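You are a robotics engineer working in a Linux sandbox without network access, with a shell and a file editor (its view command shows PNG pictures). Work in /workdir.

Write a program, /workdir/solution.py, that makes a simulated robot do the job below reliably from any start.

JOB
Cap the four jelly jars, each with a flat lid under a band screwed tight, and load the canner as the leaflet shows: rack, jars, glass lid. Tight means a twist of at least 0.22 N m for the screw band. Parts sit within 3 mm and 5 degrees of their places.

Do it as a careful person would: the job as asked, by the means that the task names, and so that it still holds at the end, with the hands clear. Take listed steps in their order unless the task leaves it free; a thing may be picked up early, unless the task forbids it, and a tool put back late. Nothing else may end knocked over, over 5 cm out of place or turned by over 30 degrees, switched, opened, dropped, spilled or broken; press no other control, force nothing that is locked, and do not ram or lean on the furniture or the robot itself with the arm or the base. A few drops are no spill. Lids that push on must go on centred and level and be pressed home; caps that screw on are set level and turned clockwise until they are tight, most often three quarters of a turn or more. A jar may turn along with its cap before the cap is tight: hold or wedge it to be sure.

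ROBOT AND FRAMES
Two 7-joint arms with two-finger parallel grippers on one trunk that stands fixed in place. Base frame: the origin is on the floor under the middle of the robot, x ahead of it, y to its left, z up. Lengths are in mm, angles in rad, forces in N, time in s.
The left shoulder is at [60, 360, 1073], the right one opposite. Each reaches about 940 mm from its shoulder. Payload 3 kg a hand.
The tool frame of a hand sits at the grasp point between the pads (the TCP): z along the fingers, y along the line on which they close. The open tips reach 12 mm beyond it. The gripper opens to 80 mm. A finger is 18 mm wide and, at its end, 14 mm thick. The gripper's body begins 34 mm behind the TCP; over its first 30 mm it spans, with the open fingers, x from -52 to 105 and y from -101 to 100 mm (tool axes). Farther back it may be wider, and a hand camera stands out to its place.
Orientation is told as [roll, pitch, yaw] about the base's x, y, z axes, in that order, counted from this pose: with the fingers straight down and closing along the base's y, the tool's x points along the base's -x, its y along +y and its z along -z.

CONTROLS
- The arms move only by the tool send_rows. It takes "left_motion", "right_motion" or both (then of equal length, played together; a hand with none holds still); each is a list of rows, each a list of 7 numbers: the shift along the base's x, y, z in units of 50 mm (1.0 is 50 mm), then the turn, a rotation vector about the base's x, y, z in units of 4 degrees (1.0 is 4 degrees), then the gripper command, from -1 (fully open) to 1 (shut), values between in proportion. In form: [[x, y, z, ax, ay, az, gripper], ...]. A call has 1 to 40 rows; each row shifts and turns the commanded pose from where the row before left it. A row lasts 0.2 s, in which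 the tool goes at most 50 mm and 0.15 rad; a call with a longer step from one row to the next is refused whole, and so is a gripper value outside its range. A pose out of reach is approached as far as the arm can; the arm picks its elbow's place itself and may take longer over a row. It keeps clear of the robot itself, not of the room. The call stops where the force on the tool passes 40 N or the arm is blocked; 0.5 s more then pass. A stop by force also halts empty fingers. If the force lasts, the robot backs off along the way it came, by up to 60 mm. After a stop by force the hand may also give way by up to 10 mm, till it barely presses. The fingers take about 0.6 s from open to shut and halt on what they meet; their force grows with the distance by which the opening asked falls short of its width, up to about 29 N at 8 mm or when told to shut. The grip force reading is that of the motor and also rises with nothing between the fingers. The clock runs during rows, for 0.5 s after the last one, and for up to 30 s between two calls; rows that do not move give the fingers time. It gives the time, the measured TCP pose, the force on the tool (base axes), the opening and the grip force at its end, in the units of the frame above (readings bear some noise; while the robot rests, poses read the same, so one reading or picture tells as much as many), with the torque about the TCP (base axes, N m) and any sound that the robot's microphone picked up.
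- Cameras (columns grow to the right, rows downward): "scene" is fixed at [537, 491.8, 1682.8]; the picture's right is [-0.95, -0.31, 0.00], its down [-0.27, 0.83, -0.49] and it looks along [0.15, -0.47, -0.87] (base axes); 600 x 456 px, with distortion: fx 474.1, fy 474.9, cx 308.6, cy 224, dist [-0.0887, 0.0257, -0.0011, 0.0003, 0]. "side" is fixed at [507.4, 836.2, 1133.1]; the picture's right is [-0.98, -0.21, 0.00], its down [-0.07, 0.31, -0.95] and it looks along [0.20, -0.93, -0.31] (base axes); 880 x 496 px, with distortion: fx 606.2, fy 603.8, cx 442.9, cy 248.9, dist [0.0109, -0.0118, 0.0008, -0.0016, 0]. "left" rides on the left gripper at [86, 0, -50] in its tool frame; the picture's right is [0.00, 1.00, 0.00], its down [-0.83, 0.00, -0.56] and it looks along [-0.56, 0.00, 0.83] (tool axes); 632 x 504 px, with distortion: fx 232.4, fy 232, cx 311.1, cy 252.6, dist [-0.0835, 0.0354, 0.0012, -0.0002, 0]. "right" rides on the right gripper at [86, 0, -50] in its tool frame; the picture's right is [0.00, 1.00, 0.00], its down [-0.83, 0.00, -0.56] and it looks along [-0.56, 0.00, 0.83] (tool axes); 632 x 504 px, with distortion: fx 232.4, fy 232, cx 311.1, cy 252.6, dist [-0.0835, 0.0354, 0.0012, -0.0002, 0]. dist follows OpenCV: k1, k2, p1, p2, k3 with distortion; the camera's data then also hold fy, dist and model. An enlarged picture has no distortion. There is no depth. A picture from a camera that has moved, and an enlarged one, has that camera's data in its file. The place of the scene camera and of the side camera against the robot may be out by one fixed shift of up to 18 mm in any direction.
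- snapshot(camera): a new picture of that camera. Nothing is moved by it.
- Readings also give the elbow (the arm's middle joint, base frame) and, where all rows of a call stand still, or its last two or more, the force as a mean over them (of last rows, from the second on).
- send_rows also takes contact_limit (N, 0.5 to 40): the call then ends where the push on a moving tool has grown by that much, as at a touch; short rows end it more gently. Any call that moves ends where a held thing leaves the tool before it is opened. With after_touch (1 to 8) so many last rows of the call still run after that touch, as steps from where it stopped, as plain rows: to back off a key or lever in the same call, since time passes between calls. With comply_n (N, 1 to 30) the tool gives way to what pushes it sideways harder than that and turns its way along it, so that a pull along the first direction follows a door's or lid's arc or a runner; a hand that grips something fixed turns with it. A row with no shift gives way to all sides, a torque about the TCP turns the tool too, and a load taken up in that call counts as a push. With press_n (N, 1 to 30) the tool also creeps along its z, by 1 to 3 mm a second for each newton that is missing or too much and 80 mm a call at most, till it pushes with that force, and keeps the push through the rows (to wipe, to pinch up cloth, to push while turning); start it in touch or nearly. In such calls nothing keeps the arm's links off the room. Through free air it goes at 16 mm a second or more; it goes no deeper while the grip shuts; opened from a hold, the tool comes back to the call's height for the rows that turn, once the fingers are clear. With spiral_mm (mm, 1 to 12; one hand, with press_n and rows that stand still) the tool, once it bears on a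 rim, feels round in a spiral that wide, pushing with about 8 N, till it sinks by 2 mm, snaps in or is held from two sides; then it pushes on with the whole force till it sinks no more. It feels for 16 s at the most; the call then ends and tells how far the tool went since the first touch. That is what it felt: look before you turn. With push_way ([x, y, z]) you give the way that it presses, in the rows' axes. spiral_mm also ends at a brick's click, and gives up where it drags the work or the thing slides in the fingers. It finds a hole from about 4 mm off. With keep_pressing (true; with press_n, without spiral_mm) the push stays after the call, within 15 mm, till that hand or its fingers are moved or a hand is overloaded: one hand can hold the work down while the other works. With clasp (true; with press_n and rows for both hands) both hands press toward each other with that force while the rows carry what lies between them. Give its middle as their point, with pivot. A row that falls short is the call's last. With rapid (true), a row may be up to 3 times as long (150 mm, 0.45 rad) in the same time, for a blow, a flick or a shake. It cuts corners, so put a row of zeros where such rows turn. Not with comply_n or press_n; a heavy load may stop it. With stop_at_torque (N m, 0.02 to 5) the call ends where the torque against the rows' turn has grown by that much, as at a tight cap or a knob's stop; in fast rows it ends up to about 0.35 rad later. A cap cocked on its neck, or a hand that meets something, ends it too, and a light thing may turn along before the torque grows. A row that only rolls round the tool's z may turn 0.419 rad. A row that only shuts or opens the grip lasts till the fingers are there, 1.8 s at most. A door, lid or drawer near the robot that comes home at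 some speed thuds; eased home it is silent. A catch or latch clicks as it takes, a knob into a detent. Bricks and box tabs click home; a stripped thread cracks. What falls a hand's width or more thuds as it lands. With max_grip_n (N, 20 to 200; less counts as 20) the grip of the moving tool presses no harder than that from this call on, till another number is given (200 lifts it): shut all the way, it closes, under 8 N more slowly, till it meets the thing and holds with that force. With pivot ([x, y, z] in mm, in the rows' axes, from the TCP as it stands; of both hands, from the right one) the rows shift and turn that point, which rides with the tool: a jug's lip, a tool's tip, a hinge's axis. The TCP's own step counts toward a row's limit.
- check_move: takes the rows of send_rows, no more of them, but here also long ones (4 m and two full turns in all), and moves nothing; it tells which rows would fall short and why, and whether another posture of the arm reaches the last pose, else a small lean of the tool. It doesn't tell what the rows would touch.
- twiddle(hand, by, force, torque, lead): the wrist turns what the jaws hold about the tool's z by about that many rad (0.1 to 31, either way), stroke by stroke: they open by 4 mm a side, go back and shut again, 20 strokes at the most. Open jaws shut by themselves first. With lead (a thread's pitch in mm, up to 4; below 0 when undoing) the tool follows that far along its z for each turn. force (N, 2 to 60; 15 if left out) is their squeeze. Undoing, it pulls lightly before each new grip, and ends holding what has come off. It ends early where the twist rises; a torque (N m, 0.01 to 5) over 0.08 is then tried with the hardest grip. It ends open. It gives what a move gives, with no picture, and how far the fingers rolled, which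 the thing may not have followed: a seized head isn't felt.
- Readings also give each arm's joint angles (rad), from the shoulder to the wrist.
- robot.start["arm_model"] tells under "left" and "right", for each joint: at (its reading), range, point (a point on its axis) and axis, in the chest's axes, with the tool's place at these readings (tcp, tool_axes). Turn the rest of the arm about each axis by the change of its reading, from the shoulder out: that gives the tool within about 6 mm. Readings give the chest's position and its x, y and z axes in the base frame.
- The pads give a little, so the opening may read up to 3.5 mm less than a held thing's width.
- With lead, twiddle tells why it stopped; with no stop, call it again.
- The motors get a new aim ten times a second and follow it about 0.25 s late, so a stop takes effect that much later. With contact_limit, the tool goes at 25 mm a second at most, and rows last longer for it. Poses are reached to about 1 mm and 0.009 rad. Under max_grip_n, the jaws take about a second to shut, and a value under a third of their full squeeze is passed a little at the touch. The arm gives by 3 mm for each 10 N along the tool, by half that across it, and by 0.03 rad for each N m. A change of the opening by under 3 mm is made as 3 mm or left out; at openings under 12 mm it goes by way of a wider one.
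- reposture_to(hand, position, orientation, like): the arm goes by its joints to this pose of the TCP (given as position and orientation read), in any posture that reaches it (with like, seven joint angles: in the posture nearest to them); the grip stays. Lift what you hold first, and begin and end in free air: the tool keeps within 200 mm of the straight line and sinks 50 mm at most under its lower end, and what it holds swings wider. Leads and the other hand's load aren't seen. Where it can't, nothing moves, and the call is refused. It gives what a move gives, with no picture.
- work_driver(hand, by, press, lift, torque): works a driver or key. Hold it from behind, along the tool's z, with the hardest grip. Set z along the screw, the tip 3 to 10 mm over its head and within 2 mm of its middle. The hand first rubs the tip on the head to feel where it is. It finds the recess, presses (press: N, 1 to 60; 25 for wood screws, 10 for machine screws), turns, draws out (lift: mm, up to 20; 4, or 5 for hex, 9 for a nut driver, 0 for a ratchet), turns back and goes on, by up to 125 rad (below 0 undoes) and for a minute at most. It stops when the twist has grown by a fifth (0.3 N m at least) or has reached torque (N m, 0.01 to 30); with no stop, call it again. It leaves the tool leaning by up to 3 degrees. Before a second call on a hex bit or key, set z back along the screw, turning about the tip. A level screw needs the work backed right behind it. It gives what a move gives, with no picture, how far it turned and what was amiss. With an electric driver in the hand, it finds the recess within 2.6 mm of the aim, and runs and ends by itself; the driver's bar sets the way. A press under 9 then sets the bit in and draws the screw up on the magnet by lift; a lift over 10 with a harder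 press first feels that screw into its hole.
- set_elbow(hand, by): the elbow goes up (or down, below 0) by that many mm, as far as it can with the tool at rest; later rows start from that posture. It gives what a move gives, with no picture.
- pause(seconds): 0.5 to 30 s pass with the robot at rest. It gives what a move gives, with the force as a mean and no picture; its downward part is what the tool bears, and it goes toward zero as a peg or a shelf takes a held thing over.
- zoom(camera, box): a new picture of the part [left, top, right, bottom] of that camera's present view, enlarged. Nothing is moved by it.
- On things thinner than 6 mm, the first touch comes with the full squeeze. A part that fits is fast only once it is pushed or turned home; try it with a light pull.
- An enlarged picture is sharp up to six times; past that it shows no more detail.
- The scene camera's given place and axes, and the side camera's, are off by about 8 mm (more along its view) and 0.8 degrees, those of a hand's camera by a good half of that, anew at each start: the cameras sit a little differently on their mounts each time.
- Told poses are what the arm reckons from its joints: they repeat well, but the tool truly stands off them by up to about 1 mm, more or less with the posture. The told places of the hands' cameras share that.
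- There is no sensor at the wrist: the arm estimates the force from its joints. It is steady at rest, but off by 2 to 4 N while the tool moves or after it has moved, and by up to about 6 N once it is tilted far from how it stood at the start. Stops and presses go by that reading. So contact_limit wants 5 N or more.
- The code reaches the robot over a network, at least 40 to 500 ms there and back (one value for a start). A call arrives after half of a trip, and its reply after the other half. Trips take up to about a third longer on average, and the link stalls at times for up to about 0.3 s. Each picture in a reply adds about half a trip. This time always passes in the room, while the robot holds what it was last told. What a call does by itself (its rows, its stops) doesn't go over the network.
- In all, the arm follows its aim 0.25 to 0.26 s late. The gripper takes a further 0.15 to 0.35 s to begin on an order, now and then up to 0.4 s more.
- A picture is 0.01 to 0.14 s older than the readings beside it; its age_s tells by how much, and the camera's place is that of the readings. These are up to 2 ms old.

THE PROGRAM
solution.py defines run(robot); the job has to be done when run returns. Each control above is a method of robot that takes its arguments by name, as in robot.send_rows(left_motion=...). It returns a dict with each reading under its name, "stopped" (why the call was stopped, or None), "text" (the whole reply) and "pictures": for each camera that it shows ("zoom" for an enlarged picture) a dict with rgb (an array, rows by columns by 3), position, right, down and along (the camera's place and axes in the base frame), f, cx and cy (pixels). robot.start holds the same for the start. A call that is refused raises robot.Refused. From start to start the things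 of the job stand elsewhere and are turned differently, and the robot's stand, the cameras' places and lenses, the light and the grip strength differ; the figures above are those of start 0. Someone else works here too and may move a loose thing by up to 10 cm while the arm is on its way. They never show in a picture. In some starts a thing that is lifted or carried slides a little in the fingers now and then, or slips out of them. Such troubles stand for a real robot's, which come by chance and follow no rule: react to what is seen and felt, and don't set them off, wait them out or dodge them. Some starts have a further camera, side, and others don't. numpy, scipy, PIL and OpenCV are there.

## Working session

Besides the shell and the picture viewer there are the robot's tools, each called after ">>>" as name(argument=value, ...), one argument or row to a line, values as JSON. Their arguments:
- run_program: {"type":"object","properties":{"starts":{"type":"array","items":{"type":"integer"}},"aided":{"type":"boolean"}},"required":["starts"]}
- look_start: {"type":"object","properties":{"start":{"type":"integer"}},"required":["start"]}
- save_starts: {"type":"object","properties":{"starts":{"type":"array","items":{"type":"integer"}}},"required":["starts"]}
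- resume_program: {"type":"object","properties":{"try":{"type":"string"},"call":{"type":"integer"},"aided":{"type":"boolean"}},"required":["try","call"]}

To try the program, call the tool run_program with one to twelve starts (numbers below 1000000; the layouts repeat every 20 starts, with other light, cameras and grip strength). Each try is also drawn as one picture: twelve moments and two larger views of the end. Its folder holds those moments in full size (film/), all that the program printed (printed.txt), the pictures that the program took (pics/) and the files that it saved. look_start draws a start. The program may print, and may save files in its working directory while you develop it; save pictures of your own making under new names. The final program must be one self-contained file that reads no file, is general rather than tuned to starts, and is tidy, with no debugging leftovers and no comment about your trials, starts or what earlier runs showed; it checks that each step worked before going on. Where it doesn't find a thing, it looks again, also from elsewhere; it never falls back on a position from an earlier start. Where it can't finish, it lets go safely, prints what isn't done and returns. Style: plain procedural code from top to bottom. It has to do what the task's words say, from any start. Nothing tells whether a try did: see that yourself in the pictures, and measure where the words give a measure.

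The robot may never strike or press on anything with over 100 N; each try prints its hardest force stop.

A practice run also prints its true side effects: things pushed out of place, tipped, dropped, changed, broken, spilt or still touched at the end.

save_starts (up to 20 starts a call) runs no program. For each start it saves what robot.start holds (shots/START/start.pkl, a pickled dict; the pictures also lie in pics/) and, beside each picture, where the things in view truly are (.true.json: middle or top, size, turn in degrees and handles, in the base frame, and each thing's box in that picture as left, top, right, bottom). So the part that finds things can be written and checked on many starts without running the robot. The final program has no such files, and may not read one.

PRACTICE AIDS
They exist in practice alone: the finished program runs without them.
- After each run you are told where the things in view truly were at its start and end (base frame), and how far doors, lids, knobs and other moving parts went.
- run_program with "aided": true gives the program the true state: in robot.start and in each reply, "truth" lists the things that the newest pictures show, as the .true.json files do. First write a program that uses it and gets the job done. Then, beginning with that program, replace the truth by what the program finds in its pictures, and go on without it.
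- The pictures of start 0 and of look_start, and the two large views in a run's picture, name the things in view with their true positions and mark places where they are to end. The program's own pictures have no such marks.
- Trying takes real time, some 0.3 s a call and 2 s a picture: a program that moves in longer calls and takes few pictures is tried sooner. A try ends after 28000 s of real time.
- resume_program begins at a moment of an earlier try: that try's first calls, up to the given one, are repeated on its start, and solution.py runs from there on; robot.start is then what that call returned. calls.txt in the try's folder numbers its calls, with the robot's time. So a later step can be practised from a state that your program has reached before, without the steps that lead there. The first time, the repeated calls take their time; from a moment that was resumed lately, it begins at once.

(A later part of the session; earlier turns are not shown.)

>>> run_program(
  starts=[100,101,102,103,104,105,106,107,108,109,110,119],
  aided=false,
)

```text
start 100: the program ran to its end; ended at 2260 s after 1174 calls; force stops 0; side effects: none; picture: runs/024_start100/film.png
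truly, at the start (base frame, mm): enamel canner middle [697.0, -32.0, 800.0], turned 3.0 degrees; jar rack middle [650.0, -278.0, 792.0], turned -89.0 degrees; glass canner lid middle [840.0, -400.0, 771.0], turned -90.0 degrees; grape jelly jar middle [619.0, 172.0, 784.0], turned -92.0 degrees; flat jar lid middle [621.0, 255.0, 765.0], turned -92.0 degrees; grape jelly jar middle [699.0, 170.0, 784.0], turned -92.0 degrees; flat jar lid middle [701.0, 253.0, 765.0], turned -92.0 degrees; grape jelly jar middle [779.0, 168.0, 784.0], turned -92.0 degrees; flat jar lid middle [781.0, 251.0, 765.0], turned -92.0 degrees; grape jelly jar middle [859.0, 165.0, 784.0], turned -92.0 degrees; flat jar lid middle [861.0, 248.0, 765.0], turned -92.0 degrees; screw band middle [624.0, 338.0, 761.0], turned -92.0 degrees; screw band middle [704.0, 336.0, 761.0], turned -92.0 degrees; screw band middle [784.0, 334.0, 761.0], turned -92.0 degrees; screw band middle [864.0, 331.0, 761.0], turned -92.0 degrees; canning tray middle [741.0, 252.0, 756.0], turned -92.0 degrees
truly, at the end (base frame, mm): enamel canner middle [697.0, -32.0, 800.0], turned 3.0 degrees; jar rack middle [697.0, -32.0, 796.0], turned -87.0 degrees; glass canner lid middle [840.0, -400.0, 771.0], turned -90.0 degrees; grape jelly jar middle [739.0, -69.0, 787.0], turned -56.0 degrees; flat jar lid middle [740.0, -69.0, 817.0], turned -56.0 degrees; grape jelly jar middle [699.0, 171.0, 784.0], turned -47.0 degrees; flat jar lid middle [700.0, 171.0, 814.0], turned -40.0 degrees; grape jelly jar middle [780.0, 170.0, 784.0], turned -60.0 degrees; flat jar lid middle [780.0, 170.0, 814.0], turned -60.0 degrees; grape jelly jar middle [734.0, 13.0, 787.0], turned -57.0 degrees; flat jar lid middle [735.0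, 12.0, 817.0], turned -57.0 degrees; screw band middle [780.0, 170.0, 809.0], turned -156.0 degrees; screw band middle [739.0, -69.0, 812.0], turned -151.0 degrees; screw band middle [699.0, 171.0, 809.0], turned -144.0 degrees; screw band middle [734.0, 13.0, 812.0], turned -156.0 degrees; canning tray middle [742.0, 252.0, 756.0], turned -92.0 degrees
Setback: the left arm was stopped on its way.
Setback: the capped jar is not where it was.
Setback: the capped jar is not where it was.
Setback: the capped jar is not where it was.
Setback: the capped jar is not where it was.
Setback: the capped jar did not come along.
Setback: the capped jar is not where it was.
Setback: the capped jar is not where it was.
Setback: the capped jar is not where it was.
Setback: the capped jar is not where it was.
Setback: the capped jar is not where it was.
Setback: the capped jar is not where it was.
Not done: loading the jars, putting the glass lid on, clearing the hands.

start 101: the program ran to its end; ended at 1359 s after 813 calls; force stops 0; side effects: none; picture: runs/024_start101/film.png
truly, at the start (base frame, mm): enamel canner middle [685.0, -30.0, 800.0], turned 0.0 degrees; jar rack middle [665.0, -250.0, 792.0], turned -90.0 degrees; glass canner lid middle [840.0, -400.0, 771.0], turned -90.0 degrees; grape jelly jar middle [615.0, 159.0, 784.0], turned -88.0 degrees; flat jar lid middle [612.0, 242.0, 765.0], turned -88.0 degrees; grape jelly jar middle [695.0, 162.0, 784.0], turned -88.0 degrees; flat jar lid middle [692.0, 245.0, 765.0], turned -88.0 degrees; grape jelly jar middle [775.0, 165.0, 784.0], turned -88.0 degrees; flat jar lid middle [772.0, 248.0, 765.0], turned -88.0 degrees; grape jelly jar middle [855.0, 168.0, 784.0], turned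 -88.0 degrees; flat jar lid middle [852.0, 251.0, 765.0], turned -88.0 degrees; screw band middle [609.0, 324.0, 761.0], turned -88.0 degrees; screw band middle [689.0, 328.0, 761.0], turned -88.0 degrees; screw band middle [768.0, 331.0, 761.0], turned -88.0 degrees; screw band middle [848.0, 334.0, 761.0], turned -88.0 degrees; canning tray middle [732.0, 246.0, 756.0], turned -88.0 degrees
truly, at the end (base frame, mm): enamel canner middle [738.0, -24.0, 800.0], turned 0.0 degrees; jar rack middle [738.0, -24.0, 796.0], turned -91.0 degrees; glass canner lid middle [737.0, -24.0, 864.0], turned -90.0 degrees; grape jelly jar middle [777.0, -64.0, 787.0], turned -50.0 degrees; flat jar lid middle [778.0, -64.0, 817.0], turned -51.0 degrees; grape jelly jar middle [698.0, 16.0, 787.0], turned -16.0 degrees; flat jar lid middle [698.0, 16.0, 817.0], turned -17.0 degrees; grape jelly jar middle [779.0, 17.0, 787.0], turned -123.0 degrees; flat jar lid middle [779.0, 17.0, 817.0], turned -124.0 degrees; grape jelly jar middle [699.0, -63.0, 787.0], turned -64.0 degrees; flat jar lid middle [699.0, -63.0, 817.0], turned -64.0 degrees; screw band middle [779.0, 17.0, 812.0], turned 140.0 degrees; screw band middle [777.0, -64.0, 812.0], turned -147.0 degrees; screw band middle [698.0, 16.0, 812.0], turned -113.0 degrees; screw band middle [699.0, -63.0, 812.0], turned -159.0 degrees; canning tray middle [732.0, 246.0, 756.0], turned -88.0 degrees
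Setback: the left arm was stopped on its way.
Setback: the rack did not come to rest at its place.
Done: the jars are capped and the canner is loaded.

start 102: the program ran to its end; ended at 1195 s after 715 calls; force stops 0; side effects: none; picture: runs/024_start102/film.png
truly, at the start (base frame, mm): enamel canner middle [771.0, 14.0, 800.0], turned 2.0 degrees; jar rack middle [646.0, -258.0, 792.0], turned -93.0 degrees; glass canner lid middle [840.0, -400.0, 771.0], turned -90.0 degrees; grape jelly jar middle [614.0, 186.0, 784.0], turned -91.0 degrees; flat jar lid middle [616.0, 269.0, 765.0], turned -91.0 degrees; grape jelly jar middle [694.0, 184.0, 784.0], turned -91.0 degrees; flat jar lid middle [696.0, 267.0, 765.0], turned -91.0 degrees; grape jelly jar middle [774.0, 182.0, 784.0], turned -91.0 degrees; flat jar lid middle [776.0, 265.0, 765.0], turned -91.0 degrees; grape jelly jar middle [854.0, 181.0, 784.0], turned -91.0 degrees; flat jar lid middle [856.0, 264.0, 765.0], turned -91.0 degrees; screw band middle [617.0, 352.0, 761.0], turned -91.0 degrees; screw band middle [697.0, 350.0, 761.0], turned -91.0 degrees; screw band middle [777.0, 348.0, 761.0], turned -91.0 degrees; screw band middle [857.0, 347.0, 761.0], turned -91.0 degrees; canning tray middle [736.0, 266.0, 756.0], turned -91.0 degrees
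truly, at the end (base frame, mm): enamel canner middle [771.0, 14.0, 800.0], turned 2.0 degrees; jar rack middle [771.0, 12.0, 796.0], turned -88.0 degrees; glass canner lid middle [772.0, 13.0, 864.0], turned 110.0 degrees; grape jelly jar middle [730.0, 49.0, 787.0], turned -125.0 degrees; flat jar lid middle [730.0, 48.0, 817.0], turned -125.0 degrees; grape jelly jar middle [813.0, -26.0, 787.0], turned -91.0 degrees; flat jar lid middle [813.0, -27.0, 817.0], turned -91.0 degrees; grape jelly jar middle [732.0, -30.0, 787.0], turned -125.0 degrees; flat jar lid middle [732.0, -30.0, 817.0], turned -125.0 degrees; grape jelly jar middle [810.0, 55.0, 787.0], turned 70.0 degrees; flat jar lid middle [809.0, 55.0, 817.0], turned 68.0 degrees; screw band middle [732.0, -30.0, 812.0], turned 140.0 degrees; screw band middle [730.0, 49.0, 812.0], turned 141.0 degrees; screw band middle [813.0, -26.0, 812.0], turned 173.0 degrees; screw band middle [810.0, 55.0, 812.0], turned -21.0 degrees; canning tray middle [736.0, 266.0, 756.0], turned -91.0 degrees
Done: the jars are capped and the canner is loaded.

start 103: the program ran to its end; ended at 1447 s after 732 calls; force stops 0; side effects: none; picture: runs/024_start103/film.png
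truly, at the start (base frame, mm): enamel canner middle [725.0, -18.0, 800.0], turned -3.0 degrees; jar rack middle [648.0, -267.0, 792.0], turned -91.0 degrees; glass canner lid middle [840.0, -400.0, 771.0], turned -90.0 degrees; grape jelly jar middle [625.0, 158.0, 784.0], turned -85.0 degrees; flat jar lid middle [617.0, 241.0, 765.0], turned -85.0 degrees; grape jelly jar middle [705.0, 166.0, 784.0], turned -85.0 degrees; flat jar lid middle [697.0, 249.0, 765.0], turned -85.0 degrees; grape jelly jar middle [784.0, 174.0, 784.0], turned -85.0 degrees; flat jar lid middle [776.0, 256.0, 765.0], turned -85.0 degrees; grape jelly jar middle [864.0, 181.0, 784.0], turned -85.0 degrees; flat jar lid middle [856.0, 264.0, 765.0], turned -85.0 degrees; screw band middle [609.0, 324.0, 761.0], turned -85.0 degrees; screw band middle [689.0, 331.0, 761.0], turned -85.0 degrees; screw band middle [768.0, 339.0, 761.0], turned -85.0 degrees; screw band middle [848.0, 346.0, 761.0], turned -85.0 degrees; canning tray middle [736.0, 252.0, 756.0], turned -85.0 degrees
truly, at the end (base frame, mm): enamel canner middle [725.0, -18.0, 800.0], turned -3.0 degrees; jar rack middle [725.0, -18.0, 796.0], turned -92.0 degrees; glass canner lid middle [726.0, -18.0, 864.0], turned -90.0 degrees; grape jelly jar middle [762.0, -60.0, 787.0], turned -58.0 degrees; flat jar lid middle [762.0, -60.0, 817.0], turned -58.0 degrees; grape jelly jar middle [686.0, 24.0, 787.0], turned -114.0 degrees; flat jar lid middle [686.0, 24.0, 817.0], turned -115.0 degrees; grape jelly jar middle [768.0, 21.0, 787.0], turned -80.0 degrees; flat jar lid middle [768.0, 21.0, 817.0], turned -81.0 degrees; grape jelly jar middle [684.0, -56.0, 787.0], turned -65.0 degrees; flat jar lid middle [684.0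, -56.0, 817.0], turned -66.0 degrees; screw band middle [768.0, 21.0, 812.0], turned -175.0 degrees; screw band middle [762.0, -60.0, 812.0], turned -153.0 degrees; screw band middle [686.0, 24.0, 812.0], turned 151.0 degrees; screw band middle [684.0, -56.0, 812.0], turned -161.0 degrees; canning tray middle [737.0, 252.0, 756.0], turned -85.0 degrees
Done: the jars are capped and the canner is loaded.

start 104: the program ran to its end; ended at 1699 s after 938 calls; force stops 0; side effects: none; picture: runs/024_start104/film.png
truly, at the start (base frame, mm): enamel canner middle [732.0, -36.0, 800.0], turned 0.0 degrees; jar rack middle [648.0, -265.0, 792.0], turned -87.0 degrees; glass canner lid middle [840.0, -400.0, 771.0], turned -90.0 degrees; grape jelly jar middle [618.0, 183.0, 784.0], turned -95.0 degrees; flat jar lid middle [626.0, 265.0, 765.0], turned -95.0 degrees; grape jelly jar middle [698.0, 175.0, 784.0], turned -95.0 degrees; flat jar lid middle [706.0, 258.0, 765.0], turned -95.0 degrees; grape jelly jar middle [777.0, 167.0, 784.0], turned -95.0 degrees; flat jar lid middle [785.0, 250.0, 765.0], turned -95.0 degrees; grape jelly jar middle [857.0, 160.0, 784.0], turned -95.0 degrees; flat jar lid middle [865.0, 242.0, 765.0], turned -95.0 degrees; screw band middle [634.0, 348.0, 761.0], turned -95.0 degrees; screw band middle [714.0, 340.0, 761.0], turned -95.0 degrees; screw band middle [793.0, 333.0, 761.0], turned -95.0 degrees; screw band middle [873.0, 325.0, 761.0], turned -95.0 degrees; canning tray middle [746.0, 254.0, 756.0], turned -95.0 degrees
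truly, at the end (base frame, mm): enamel canner middle [732.0, -36.0, 800.0], turned 0.0 degrees; jar rack middle [732.0, -35.0, 796.0], turned -90.0 degrees; glass canner lid middle [732.0, -34.0, 864.0], turned -83.0 degrees; grape jelly jar middle [773.0, -74.0, 787.0], turned 93.0 degrees; flat jar lid middle [772.0, -75.0, 817.0], turned 93.0 degrees; grape jelly jar middle [692.0, 5.0, 787.0], turned 160.0 degrees; flat jar lid middle [693.0, 4.0, 817.0], turned 159.0 degrees; grape jelly jar middle [692.0, -75.0, 787.0], turned -67.0 degrees; flat jar lid middle [691.0, -75.0, 817.0], turned -67.0 degrees; grape jelly jar middle [773.0, 6.0, 787.0], turned 100.0 degrees; flat jar lid middle [772.0, 6.0, 817.0], turned 101.0 degrees; screw band middle [692.0, -75.0, 812.0], turned -164.0 degrees; screw band middle [773.0, -74.0, 812.0], turned -3.0 degrees; screw band middle [692.0, 5.0, 812.0], turned 63.0 degrees; screw band middle [773.0, 6.0, 812.0], turned 5.0 degrees; canning tray middle [746.0, 254.0, 756.0], turned -96.0 degrees
Setback: the capped jar did not come along.
Setback: the left arm was stopped on its way.
Setback: the right arm was stopped on its way.
Done: the jars are capped and the canner is loaded.

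start 105: the program ran to its end; ended at 1463 s after 788 calls; force stops 0; side effects: none; picture: runs/024_start105/film.png
truly, at the start (base frame, mm): enamel canner middle [694.0, -25.0, 800.0], turned 1.0 degrees; jar rack middle [653.0, -265.0, 792.0], turned -96.0 degrees; glass canner lid middle [840.0, -400.0, 771.0], turned -90.0 degrees; grape jelly jar middle [615.0, 158.0, 784.0], turned -91.0 degrees; flat jar lid middle [616.0, 241.0, 765.0], turned -91.0 degrees; grape jelly jar middle [695.0, 157.0, 784.0], turned -91.0 degrees; flat jar lid middle [696.0, 240.0, 765.0], turned -91.0 degrees; grape jelly jar middle [775.0, 156.0, 784.0], turned -91.0 degrees; flat jar lid middle [776.0, 239.0, 765.0], turned -91.0 degrees; grape jelly jar middle [855.0, 155.0, 784.0], turned -91.0 degrees; flat jar lid middle [856.0, 238.0, 765.0], turned -91.0 degrees; screw band middle [618.0, 324.0, 761.0], turned -91.0 degrees; screw band middle [698.0, 323.0, 761.0], turned -91.0 degrees; screw band middle [778.0, 322.0, 761.0], turned -91.0 degrees; screw band middle [858.0, 321.0, 761.0], turned -91.0 degrees; canning tray middle [736.0, 240.0, 756.0], turned -91.0 degrees
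truly, at the end (base frame, mm): enamel canner middle [694.0, -25.0, 800.0], turned 1.0 degrees; jar rack middle [695.0, -25.0, 796.0], turned -89.0 degrees; glass canner lid middle [695.0, -25.0, 864.0], turned -90.0 degrees; grape jelly jar middle [654.0, 14.0, 787.0], turned 16.0 degrees; flat jar lid middle [655.0, 14.0, 817.0], turned 15.0 degrees; grape jelly jar middle [656.0, -66.0, 787.0], turned -116.0 degrees; flat jar lid middle [656.0, -66.0, 817.0], turned -110.0 degrees; grape jelly jar middle [735.0, 14.0, 787.0], turned -64.0 degrees; flat jar lid middle [735.0, 14.0, 817.0], turned -64.0 degrees; grape jelly jar middle [736.0, -65.0, 787.0], turned 69.0 degrees; flat jar lid middle [736.0, -65.0, 817.0], turned 71.0 degrees; screw band middle [735.0, 14.0, 812.0], turned -151.0 degrees; screw band middle [654.0, 14.0, 812.0], turned -80.0 degrees; screw band middle [656.0, -66.0, 812.0], turned 152.0 degrees; screw band middle [736.0, -65.0, 812.0], turned -23.0 degrees; canning tray middle [737.0, 240.0, 756.0], turned -91.0 degrees
Setback: the band has moved.
Done: the jars are capped and the canner is loaded.

start 106: the program ran to its end; ended at 1607 s after 796 calls; force stops 0; side effects: none; picture: runs/024_start106/film.png
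truly, at the start (base frame, mm): enamel canner middle [720.0, -33.0, 800.0], turned 2.0 degrees; jar rack middle [657.0, -260.0, 792.0], turned -91.0 degrees; glass canner lid middle [840.0, -400.0, 771.0], turned -90.0 degrees; grape jelly jar middle [620.0, 147.0, 784.0], turned -89.0 degrees; flat jar lid middle [619.0, 230.0, 765.0], turned -89.0 degrees; grape jelly jar middle [700.0, 148.0, 784.0], turned -89.0 degrees; flat jar lid middle [699.0, 231.0, 765.0], turned -89.0 degrees; grape jelly jar middle [780.0, 149.0, 784.0], turned -89.0 degrees; flat jar lid middle [779.0, 232.0, 765.0], turned -89.0 degrees; grape jelly jar middle [860.0, 150.0, 784.0], turned -89.0 degrees; flat jar lid middle [859.0, 233.0, 765.0], turned -89.0 degrees; screw band middle [618.0, 313.0, 761.0], turned -89.0 degrees; screw band middle [698.0, 314.0, 761.0], turned -89.0 degrees; screw band middle [778.0, 315.0, 761.0], turned -89.0 degrees; screw band middle [858.0, 316.0, 761.0], turned -89.0 degrees; canning tray middle [739.0, 231.0, 756.0], turned -89.0 degrees
truly, at the end (base frame, mm): enamel canner middle [720.0, -33.0, 800.0], turned 2.0 degrees; jar rack middle [721.0, -33.0, 796.0], turned -88.0 degrees; glass canner lid middle [721.0, -33.0, 864.0], turned -90.0 degrees; grape jelly jar middle [762.0, -73.0, 787.0], turned -68.0 degrees; flat jar lid middle [762.0, -73.0, 817.0], turned -68.0 degrees; grape jelly jar middle [680.0, 5.0, 787.0], turned 39.0 degrees; flat jar lid middle [680.0, 5.0, 817.0], turned 41.0 degrees; grape jelly jar middle [759.0, 8.0, 787.0], turned -66.0 degrees; flat jar lid middle [759.0, 9.0, 817.0], turned -67.0 degrees; grape jelly jar middle [682.0, -75.0, 787.0], turned -65.0 degrees; flat jar lid middle [682.0, -75.0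, 817.0], turned -66.0 degrees; screw band middle [759.0, 8.0, 812.0], turned -162.0 degrees; screw band middle [762.0, -73.0, 812.0], turned -163.0 degrees; screw band middle [680.0, 5.0, 812.0], turned -60.0 degrees; screw band middle [682.0, -75.0, 812.0], turned -162.0 degrees; canning tray middle [739.0, 231.0, 756.0], turned -89.0 degrees
Setback: the left arm was stopped on its way.
Done: the jars are capped and the canner is loaded.

start 107: the program ran to its end; ended at 1178 s after 724 calls; force stops 0; side effects: none; picture: runs/024_start107/film.png
truly, at the start (base frame, mm): enamel canner middle [734.0, 3.0, 800.0], turned -3.0 degrees; jar rack middle [657.0, -250.0, 792.0], turned -92.0 degrees; glass canner lid middle [844.0, -399.0, 771.0], turned -89.0 degrees; grape jelly jar middle [632.0, 173.0, 784.0], turned -90.0 degrees; flat jar lid middle [632.0, 256.0, 765.0], turned -90.0 degrees; grape jelly jar middle [712.0, 174.0, 784.0], turned -90.0 degrees; flat jar lid middle [712.0, 257.0, 765.0], turned -90.0 degrees; grape jelly jar middle [792.0, 174.0, 784.0], turned -90.0 degrees; flat jar lid middle [792.0, 257.0, 765.0], turned -90.0 degrees; grape jelly jar middle [872.0, 174.0, 784.0], turned -90.0 degrees; flat jar lid middle [872.0, 257.0, 765.0], turned -90.0 degrees; screw band middle [631.0, 339.0, 761.0], turned -90.0 degrees; screw band middle [711.0, 340.0, 761.0], turned -90.0 degrees; screw band middle [791.0, 340.0, 761.0], turned -90.0 degrees; screw band middle [871.0, 340.0, 761.0], turned -90.0 degrees; canning tray middle [752.0, 257.0, 756.0], turned -90.0 degrees
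truly, at the end (base frame, mm): enamel canner middle [734.0, 3.0, 800.0], turned -3.0 degrees; jar rack middle [735.0, 3.0, 796.0], turned -93.0 degrees; glass canner lid middle [734.0, 3.0, 864.0], turned -89.0 degrees; grape jelly jar middle [773.0, -38.0, 787.0], turned -52.0 degrees; flat jar lid middle [773.0, -39.0, 817.0], turned -52.0 degrees; grape jelly jar middle [698.0, 45.0, 787.0], turned 141.0 degrees; flat jar lid middle [698.0, 45.0, 817.0], turned 140.0 degrees; grape jelly jar middle [777.0, 40.0, 787.0], turned -91.0 degrees; flat jar lid middle [777.0, 41.0, 817.0], turned -92.0 degrees; grape jelly jar middle [693.0, -35.0, 787.0], turned -77.0 degrees; flat jar lid middle [693.0, -36.0, 817.0], turned -75.0 degrees; screw band middle [777.0, 40.0, 812.0], turned 174.0 degrees; screw band middle [773.0, -38.0, 812.0], turned -147.0 degrees; screw band middle [698.0, 45.0, 812.0], turned 46.0 degrees; screw band middle [693.0, -35.0, 812.0], turned -172.0 degrees; canning tray middle [752.0, 257.0, 756.0], turned -90.0 degrees
Done: the jars are capped and the canner is loaded.

start 108: the program ran to its end; ended at 1409 s after 791 calls; force stops 0; side effects: none; picture: runs/024_start108/film.png
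truly, at the start (base frame, mm): enamel canner middle [763.0, -14.0, 800.0], turned -2.0 degrees; jar rack middle [657.0, -274.0, 792.0], turned -88.0 degrees; glass canner lid middle [840.0, -400.0, 771.0], turned -90.0 degrees; grape jelly jar middle [618.0, 165.0, 784.0], turned -91.0 degrees; flat jar lid middle [619.0, 248.0, 765.0], turned -91.0 degrees; grape jelly jar middle [698.0, 163.0, 784.0], turned -91.0 degrees; flat jar lid middle [699.0, 246.0, 765.0], turned -91.0 degrees; grape jelly jar middle [778.0, 161.0, 784.0], turned -91.0 degrees; flat jar lid middle [779.0, 244.0, 765.0], turned -91.0 degrees; grape jelly jar middle [858.0, 159.0, 784.0], turned -91.0 degrees; flat jar lid middle [859.0, 242.0, 765.0], turned -91.0 degrees; screw band middle [621.0, 330.0, 761.0], turned -91.0 degrees; screw band middle [701.0, 329.0, 761.0], turned -91.0 degrees; screw band middle [781.0, 327.0, 761.0], turned -91.0 degrees; screw band middle [861.0, 325.0, 761.0], turned -91.0 degrees; canning tray middle [739.0, 245.0, 756.0], turned -91.0 degrees
truly, at the end (base frame, mm): enamel canner middle [763.0, -14.0, 800.0], turned -2.0 degrees; jar rack middle [762.0, -15.0, 796.0], turned -92.0 degrees; glass canner lid middle [762.0, -14.0, 864.0], turned -90.0 degrees; grape jelly jar middle [798.0, -58.0, 787.0], turned 140.0 degrees; flat jar lid middle [798.0, -57.0, 817.0], turned 139.0 degrees; grape jelly jar middle [724.0, 27.0, 787.0], turned 12.0 degrees; flat jar lid middle [724.0, 27.0, 817.0], turned 11.0 degrees; grape jelly jar middle [720.0, -54.0, 787.0], turned -61.0 degrees; flat jar lid middle [720.0, -54.0, 817.0], turned -61.0 degrees; grape jelly jar middle [802.0, 25.0, 787.0], turned 64.0 degrees; flat jar lid middle [802.0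, 25.0, 817.0], turned 65.0 degrees; screw band middle [720.0, -54.0, 812.0], turned -157.0 degrees; screw band middle [798.0, -58.0, 812.0], turned 44.0 degrees; screw band middle [724.0, 27.0, 812.0], turned -80.0 degrees; screw band middle [802.0, 25.0, 812.0], turned -31.0 degrees; canning tray middle [740.0, 245.0, 756.0], turned -91.0 degrees
truly, parts that move: spray bottle trigger turns from 0 (shut) to 20 (open) degrees: -0 at the start, -0 to -0 on the way, -0 at the end
Setback: the capped jar did not come to rest at its place.
Done: the jars are capped and the canner is loaded.

start 109: the program ran to its end; ended at 1293 s after 702 calls; force stops 0; side effects: none; picture: runs/024_start109/film.png
truly, at the start (base frame, mm): enamel canner middle [727.0, -24.0, 800.0], turned 0.0 degrees; jar rack middle [650.0, -252.0, 792.0], turned -86.0 degrees; glass canner lid middle [840.0, -400.0, 771.0], turned -90.0 degrees; grape jelly jar middle [614.0, 180.0, 784.0], turned -92.0 degrees; flat jar lid middle [617.0, 263.0, 765.0], turned -92.0 degrees; grape jelly jar middle [694.0, 177.0, 784.0], turned -92.0 degrees; flat jar lid middle [697.0, 260.0, 765.0], turned -92.0 degrees; grape jelly jar middle [774.0, 174.0, 784.0], turned -92.0 degrees; flat jar lid middle [777.0, 257.0, 765.0], turned -92.0 degrees; grape jelly jar middle [854.0, 171.0, 784.0], turned -92.0 degrees; flat jar lid middle [857.0, 254.0, 765.0], turned -92.0 degrees; screw band middle [620.0, 346.0, 761.0], turned -92.0 degrees; screw band middle [700.0, 343.0, 761.0], turned -92.0 degrees; screw band middle [780.0, 340.0, 761.0], turned -92.0 degrees; screw band middle [860.0, 337.0, 761.0], turned -92.0 degrees; canning tray middle [737.0, 258.0, 756.0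], turned -92.0 degrees
truly, at the end (base frame, mm): enamel canner middle [727.0, -24.0, 800.0], turned 0.0 degrees; jar rack middle [650.0, -252.0, 792.0], turned -86.0 degrees; glass canner lid middle [840.0, -400.0, 771.0], turned -90.0 degrees; grape jelly jar middle [684.0, 312.0, 781.0], turned 137.0 degrees; flat jar lid middle [706.0, 336.0, 780.0], turned 109.0 degrees; grape jelly jar middle [702.0, 218.0, 784.0], turned -72.0 degrees; flat jar lid middle [703.0, 285.0, 764.0], turned -102.0 degrees; grape jelly jar middle [780.0, 173.0, 784.0], turned -78.0 degrees; flat jar lid middle [702.0, 218.0, 814.0], turned -62.0 degrees; grape jelly jar middle [781.0, 340.0, 784.0], turned -92.0 degrees; flat jar lid middle [779.0, 173.0, 814.0], turned -84.0 degrees; screw band middle [780.0, 173.0, 809.0], turned 179.0 degrees; screw band middle [706.0, 335.0, 781.0], turned 137.0 degrees; screw band middle [702.0, 218.0, 809.0], turned -158.0 degrees; screw band middle [861.0, 337.0, 761.0], turned -92.0 degrees; canning tray middle [738.0, 259.0, 756.0], turned -92.0 degrees
Setback: the band did not come to rest at its place.
Setback: the band was set down by touch alone.
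Setback: the left arm was stopped on its way.
Setback: no flat lid is in sight.
Setback: no flat lid is in sight.
Setback: no flat lid is in sight.
Setback: no flat lid is in sight.
Setback: no flat lid is in sight.
Setback: no flat lid is in sight.
Setback: no flat lid is in sight.
Setback: no flat lid is in sight.
Setback: no flat lid is in sight.
Not done: capping the jars, putting the rack in, loading the jars, putting the glass lid on, clearing the hands.

start 110: the program ran to its end; ended at 1303 s after 745 calls; force stops 0; side effects: none; picture: runs/024_start110/film.png
truly, at the start (base frame, mm): enamel canner middle [737.0, -25.0, 800.0], turned -6.0 degrees; jar rack middle [650.0, -257.0, 792.0], turned -92.0 degrees; glass canner lid middle [840.0, -400.0, 771.0], turned -90.0 degrees; grape jelly jar middle [609.0, 170.0, 784.0], turned -92.0 degrees; flat jar lid middle [612.0, 253.0, 765.0], turned -92.0 degrees; grape jelly jar middle [689.0, 167.0, 784.0], turned -92.0 degrees; flat jar lid middle [692.0, 250.0, 765.0], turned -92.0 degrees; grape jelly jar middle [769.0, 165.0, 784.0], turned -92.0 degrees; flat jar lid middle [772.0, 248.0, 765.0], turned -92.0 degrees; grape jelly jar middle [849.0, 162.0, 784.0], turned -92.0 degrees; flat jar lid middle [852.0, 245.0, 765.0], turned -92.0 degrees; screw band middle [614.0, 336.0, 761.0], turned -92.0 degrees; screw band middle [694.0, 333.0, 761.0], turned -92.0 degrees; screw band middle [774.0, 331.0, 761.0], turned -92.0 degrees; screw band middle [854.0, 328.0, 761.0], turned -92.0 degrees; canning tray middle [732.0, 249.0, 756.0], turned -92.0 degrees
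truly, at the end (base frame, mm): enamel canner middle [737.0, -25.0, 800.0], turned -6.0 degrees; jar rack middle [737.0, -26.0, 796.0], turned -96.0 degrees; glass canner lid middle [736.0, -26.0, 864.0], turned -91.0 degrees; grape jelly jar middle [772.0, -70.0, 787.0], turned -65.0 degrees; flat jar lid middle [771.0, -70.0, 817.0], turned -66.0 degrees; grape jelly jar middle [702.0, 18.0, 787.0], turned 21.0 degrees; flat jar lid middle [702.0, 19.0, 817.0], turned 20.0 degrees; grape jelly jar middle [692.0, -62.0, 787.0], turned -98.0 degrees; flat jar lid middle [692.0, -62.0, 817.0], turned -99.0 degrees; grape jelly jar middle [782.0, 8.0, 787.0], turned 81.0 degrees; flat jar lid middle [783.0, 8.0, 817.0], turned 80.0 degrees; screw band middle [692.0, -62.0, 812.0], turned 167.0 degrees; screw band middle [772.0, -70.0, 812.0], turned -160.0 degrees; screw band middle [702.0, 18.0, 812.0], turned -73.0 degrees; screw band middle [782.0, 8.0, 812.0], turned -15.0 degrees; canning tray middle [732.0, 249.0, 756.0], turned -92.0 degrees
Done: the jars are capped and the canner is loaded.

start 119: the program ran to its end; ended at 1505 s after 786 calls; force stops 0; side effects: none; picture: runs/024_start119/film.png
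truly, at the start (base frame, mm): enamel canner middle [732.0, -26.0, 800.0], turned 1.0 degrees; jar rack middle [654.0, -247.0, 792.0], turned -93.0 degrees; glass canner lid middle [840.0, -400.0, 771.0], turned -90.0 degrees; grape jelly jar middle [631.0, 151.0, 784.0], turned -90.0 degrees; flat jar lid middle [631.0, 234.0, 765.0], turned -90.0 degrees; grape jelly jar middle [711.0, 152.0, 784.0], turned -90.0 degrees; flat jar lid middle [711.0, 235.0, 765.0], turned -90.0 degrees; grape jelly jar middle [791.0, 152.0, 784.0], turned -90.0 degrees; flat jar lid middle [791.0, 235.0, 765.0], turned -90.0 degrees; grape jelly jar middle [871.0, 152.0, 784.0], turned -90.0 degrees; flat jar lid middle [871.0, 235.0, 765.0], turned -90.0 degrees; screw band middle [631.0, 317.0, 761.0], turned -90.0 degrees; screw band middle [711.0, 318.0, 761.0], turned -90.0 degrees; screw band middle [791.0, 318.0, 761.0], turned -90.0 degrees; screw band middle [871.0, 318.0, 761.0], turned -90.0 degrees; canning tray middle [751.0, 235.0, 756.0], turned -90.0 degrees
truly, at the end (base frame, mm): enamel canner middle [732.0, -26.0, 800.0], turned 1.0 degrees; jar rack middle [732.0, -26.0, 796.0], turned -90.0 degrees; glass canner lid middle [732.0, -26.0, 864.0], turned -90.0 degrees; grape jelly jar middle [772.0, -66.0, 787.0], turned -53.0 degrees; flat jar lid middle [772.0, -65.0, 817.0], turned -54.0 degrees; grape jelly jar middle [692.0, 13.0, 787.0], turned 157.0 degrees; flat jar lid middle [693.0, 13.0, 817.0], turned 165.0 degrees; grape jelly jar middle [773.0, 14.0, 787.0], turned -86.0 degrees; flat jar lid middle [773.0, 13.0, 817.0], turned -89.0 degrees; grape jelly jar middle [694.0, -67.0, 787.0], turned 45.0 degrees; flat jar lid middle [695.0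, -67.0, 817.0], turned -78.0 degrees; screw band middle [773.0, 14.0, 812.0], turned 179.0 degrees; screw band middle [772.0, -66.0, 812.0], turned -148.0 degrees; screw band middle [692.0, 13.0, 812.0], turned 61.0 degrees; screw band middle [694.0, -67.0, 812.0], turned -175.0 degrees; canning tray middle [751.0, 235.0, 756.0], turned -90.0 degrees
Setback: the open jar did not come to rest at its place.
Done: the jars are capped and the canner is loaded.
```

View /workdir/runs/024_start109/film.png

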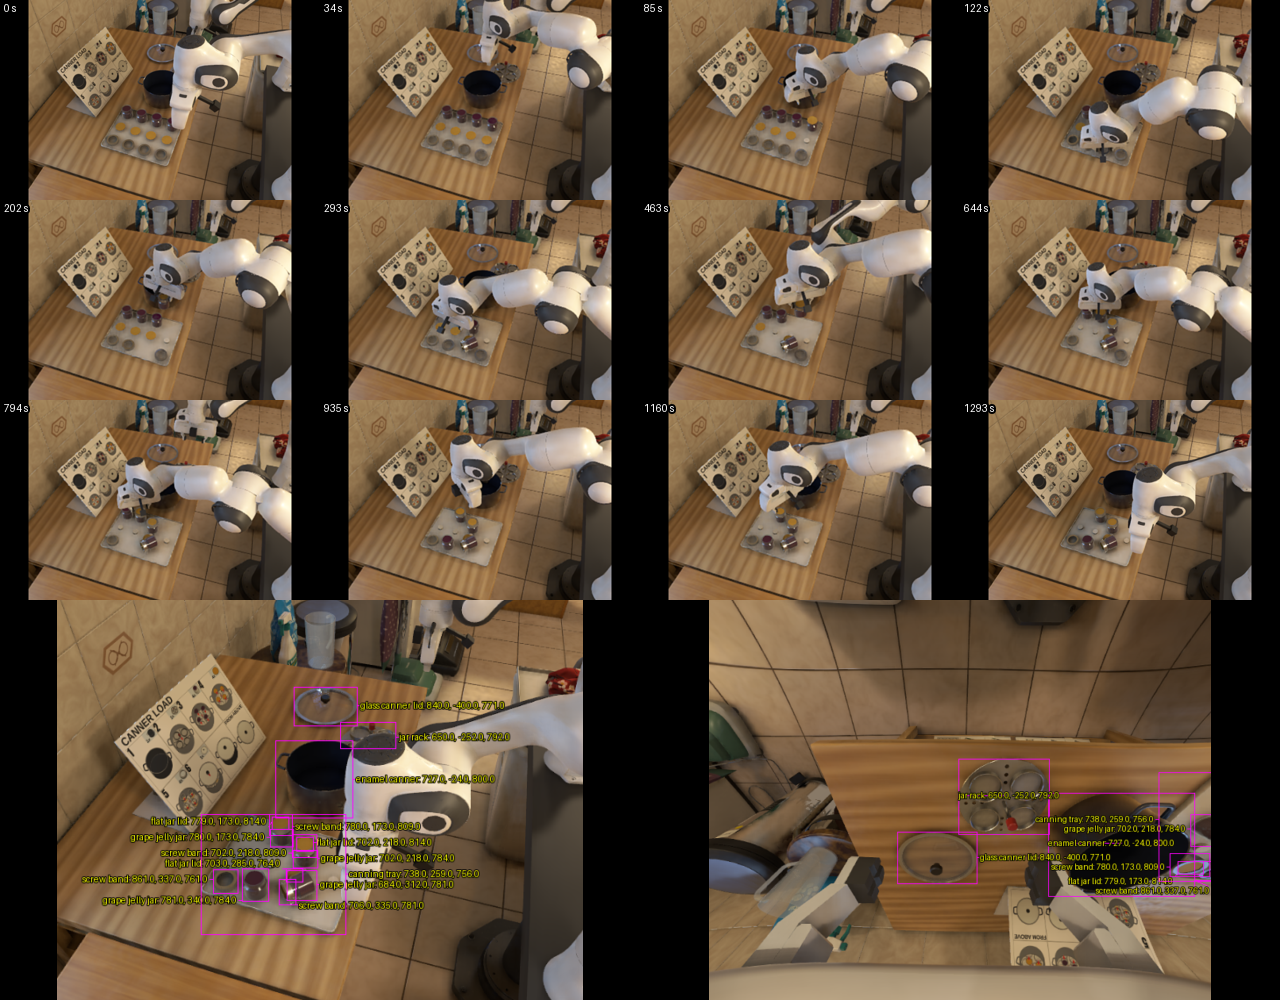

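```bash
cd /workdir && ls runs/024_start109/ runs/024_start109/film; ls runs/024_start109/pics | wc -l; ls runs/024_start109/pics | grep png | tr '\n' ' ' | cut -c1-1500; head -5 runs/024_start109/calls.txt; cat mont.py
```

```text
runs/024_start109/:
calls.txt
film
film.png
pics
printed.txt
solution.py

runs/024_start109/film:
00_0s.png
01_34s.png
02_85s.png
03_122s.png
04_202s.png
05_293s.png
06_463s.png
07_644s.png
08_794s.png
09_935s.png
10_1160s.png
11_1293s.png
396
000_left.png 000_right.png 000_scene.png 000_side.png 004_zoom.png 007_zoom.png 009_zoom.png 012_zoom.png 014_zoom.png 017_zoom.png 019_zoom.png 022_zoom.png 025_zoom.png 027_zoom.png 030_zoom.png 032_zoom.png 035_zoom.png 038_zoom.png 040_zoom.png 044_zoom.png 055_zoom.png 056_zoom.png 066_zoom.png 069_zoom.png 085_zoom.png 087_zoom.png 091_zoom.png 102_zoom.png 103_zoom.png 115_zoom.png 118_zoom.png 120_zoom.png 123_zoom.png 125_zoom.png 127_zoom.png 130_zoom.png 133_zoom.png 135_zoom.png 137_zoom.png 140_zoom.png 142_zoom.png 144_zoom.png 147_zoom.png 168_zoom.png 171_zoom.png 173_zoom.png 175_zoom.png 177_zoom.png 180_zoom.png 182_zoom.png 184_zoom.png 186_zoom.png 189_zoom.png 191_zoom.png 193_zoom.png 195_zoom.png 199_zoom.png 208_zoom.png 209_zoom.png 218_zoom.png 221_zoom.png 234_zoom.png 236_zoom.png 240_zoom.png 249_zoom.png 250_zoom.png 259_zoom.png 262_zoom.png 282_zoom.png 284_zoom.png 287_zoom.png 296_zoom.png 314_zoom.png 322_zoom.png 325_zoom.png 328_zoom.png 337_zoom.png 338_zoom.png 347_zoom.png 350_zoom.png 363_zoom.png 365_zoom.png 377_zoom.png 380_zoom.png 382_zoom.png 384_zoom.png 386_zoom.png 388_zoom.png 390_zoom.png 392_zoom.png 395_zoom.png 397_zoom.png 399_zoom.png 401_zoom.png 404_zoom.png 417_zoom.png 419_zoom.png 422_zoom.png 431_zoom.png 432_zoom.png 441_zoom.png 444_zoom.png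 463_zoom.png 465_zoom.png 468_zoom.png 476_zoom.png 495_zoom.png 504_zoom.png 507_zoom.png 516_zoom.png 532_zoom.png 534_zoom.png 536_zoom.png 538_zoom.png 540_zoom.png 542
1 2.2 s send_rows
2 5.0 s send_rows
3 5.1 s zoom
4 11.0 s send_rows
5 11.1 s zoom
import sys,cv2,numpy as np
out=sys.argv[1]; n=int(sys.argv[2]); fs=sys.argv[3:]
W=min(632,1900//n); H=int(W*0.66)
T=[]
for f in fs:
    i=cv2.imread(f); k=min(W/i.shape[1],H/i.shape[0]); i=cv2.resize(i,None,fx=k,fy=k,interpolation=cv2.INTER_AREA)[:H,:W]
    t=np.zeros((H,W,3),np.uint8); t[:i.shape[0],:i.shape[1]]=i; cv2.putText(t,f.split('/')[-1][:-4],(3,14),0,0.5,(0,255,0),1); T.append(t)
while len(T)%n: T.append(np.zeros((H,W,3),np.uint8))
cv2.imwrite(out,np.vstack([np.hstack(T[i:i+n]) for i in range(0,len(T),n)]))
```

```bash
cd /workdir && P=runs/024_start109/pics; python3 mont.py v/m.png 4 $P/085_zoom.png $P/087_zoom.png $P/091_zoom.png $P/102_zoom.png $P/103_zoom.png $P/115_zoom.png $P/118_zoom.png $P/123_zoom.png $P/135_zoom.png $P/137_zoom.png $P/140_zoom.png $P/142_zoom.png $P/144_zoom.png $P/147_zoom.png $P/168_zoom.png $P/175_zoom.png; sed -n 60,150p runs/024_start109/calls.txt | awk '{printf "%s:%s%s ",$1,$2,($4=="zoom"?"z":"")}'
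```

```text
60:96.7 61:100.1 62:101.8 63:103.0 64:104.6 65:105.8 66:107.2 67:107.3z 68:109.9 69:110.0z 70:111.7 71:115.2 72:115.3z 73:117.4 74:118.6 75:120.0 76:121.7 77:123.1 78:124.9 79:127.1 80:128.8 81:128.9z 82:129.8z 83:131.7 84:133.1 85:134.4 86:135.2 87:136.7 88:137.7 89:138.5 90:139.3 91:140.3 92:143.1 93:143.2z 94:146.4 95:146.6z 96:151.8 97:151.9z 98:154.4 99:154.5z 100:159.1 101:159.2z 102:162.3 103:162.4z 104:165.4 105:165.5z 106:174.5 107:174.6z 108:177.3 109:177.4z 110:180.4 111:180.6z 112:188.6 113:188.7z 114:191.8 115:191.9z 116:194.8 117:194.8z 118:201.6 119:201.7z 120:204.6 121:208.0 122:209.4 123:211.6 124:213.8 125:215.0 126:217.4 127:222.4 128:223.6 129:225.2 130:226.0 131:227.2 132:228.8 133:229.8 134:230.6 135:231.4 136:232.4 137:236.8 138:236.9z 139:241.3 140:241.4z 141:245.6 142:245.7z 143:248.8 144:248.9z 145:251.8 146:251.9z 147:260.9 148:261.0z 149:263.7 150:263.8z 
```

View /workdir/v/m.png

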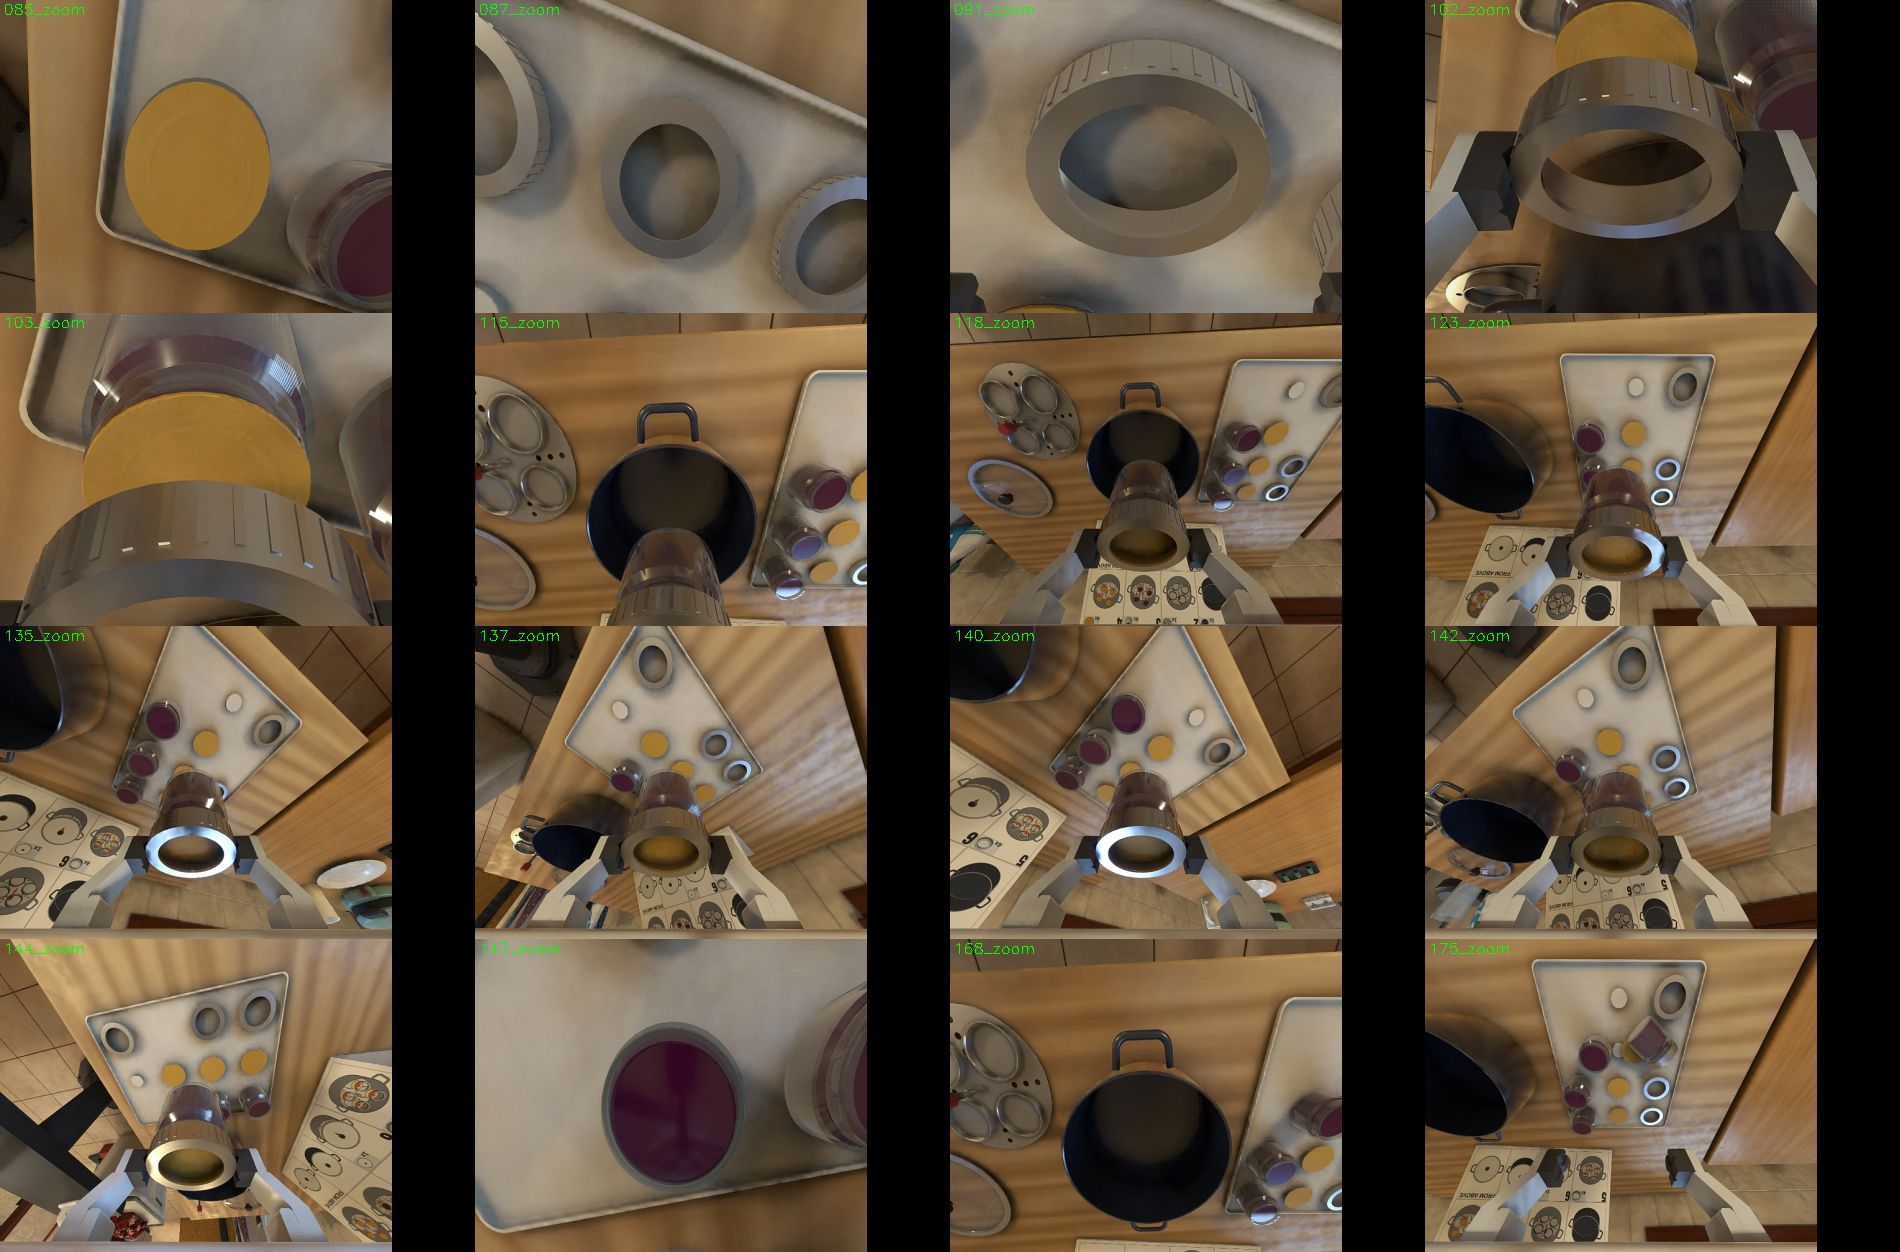

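```bash
cd /workdir && P=runs/024_start100/pics; F=$(ls $P/*zoom.png | awk -F/ '{print $NF}' | sort -n | tail -22 | head -12 | sed "s#^#$P/#"); python3 mont.py v/m.png 4 $F
```

```text
(no output)
```

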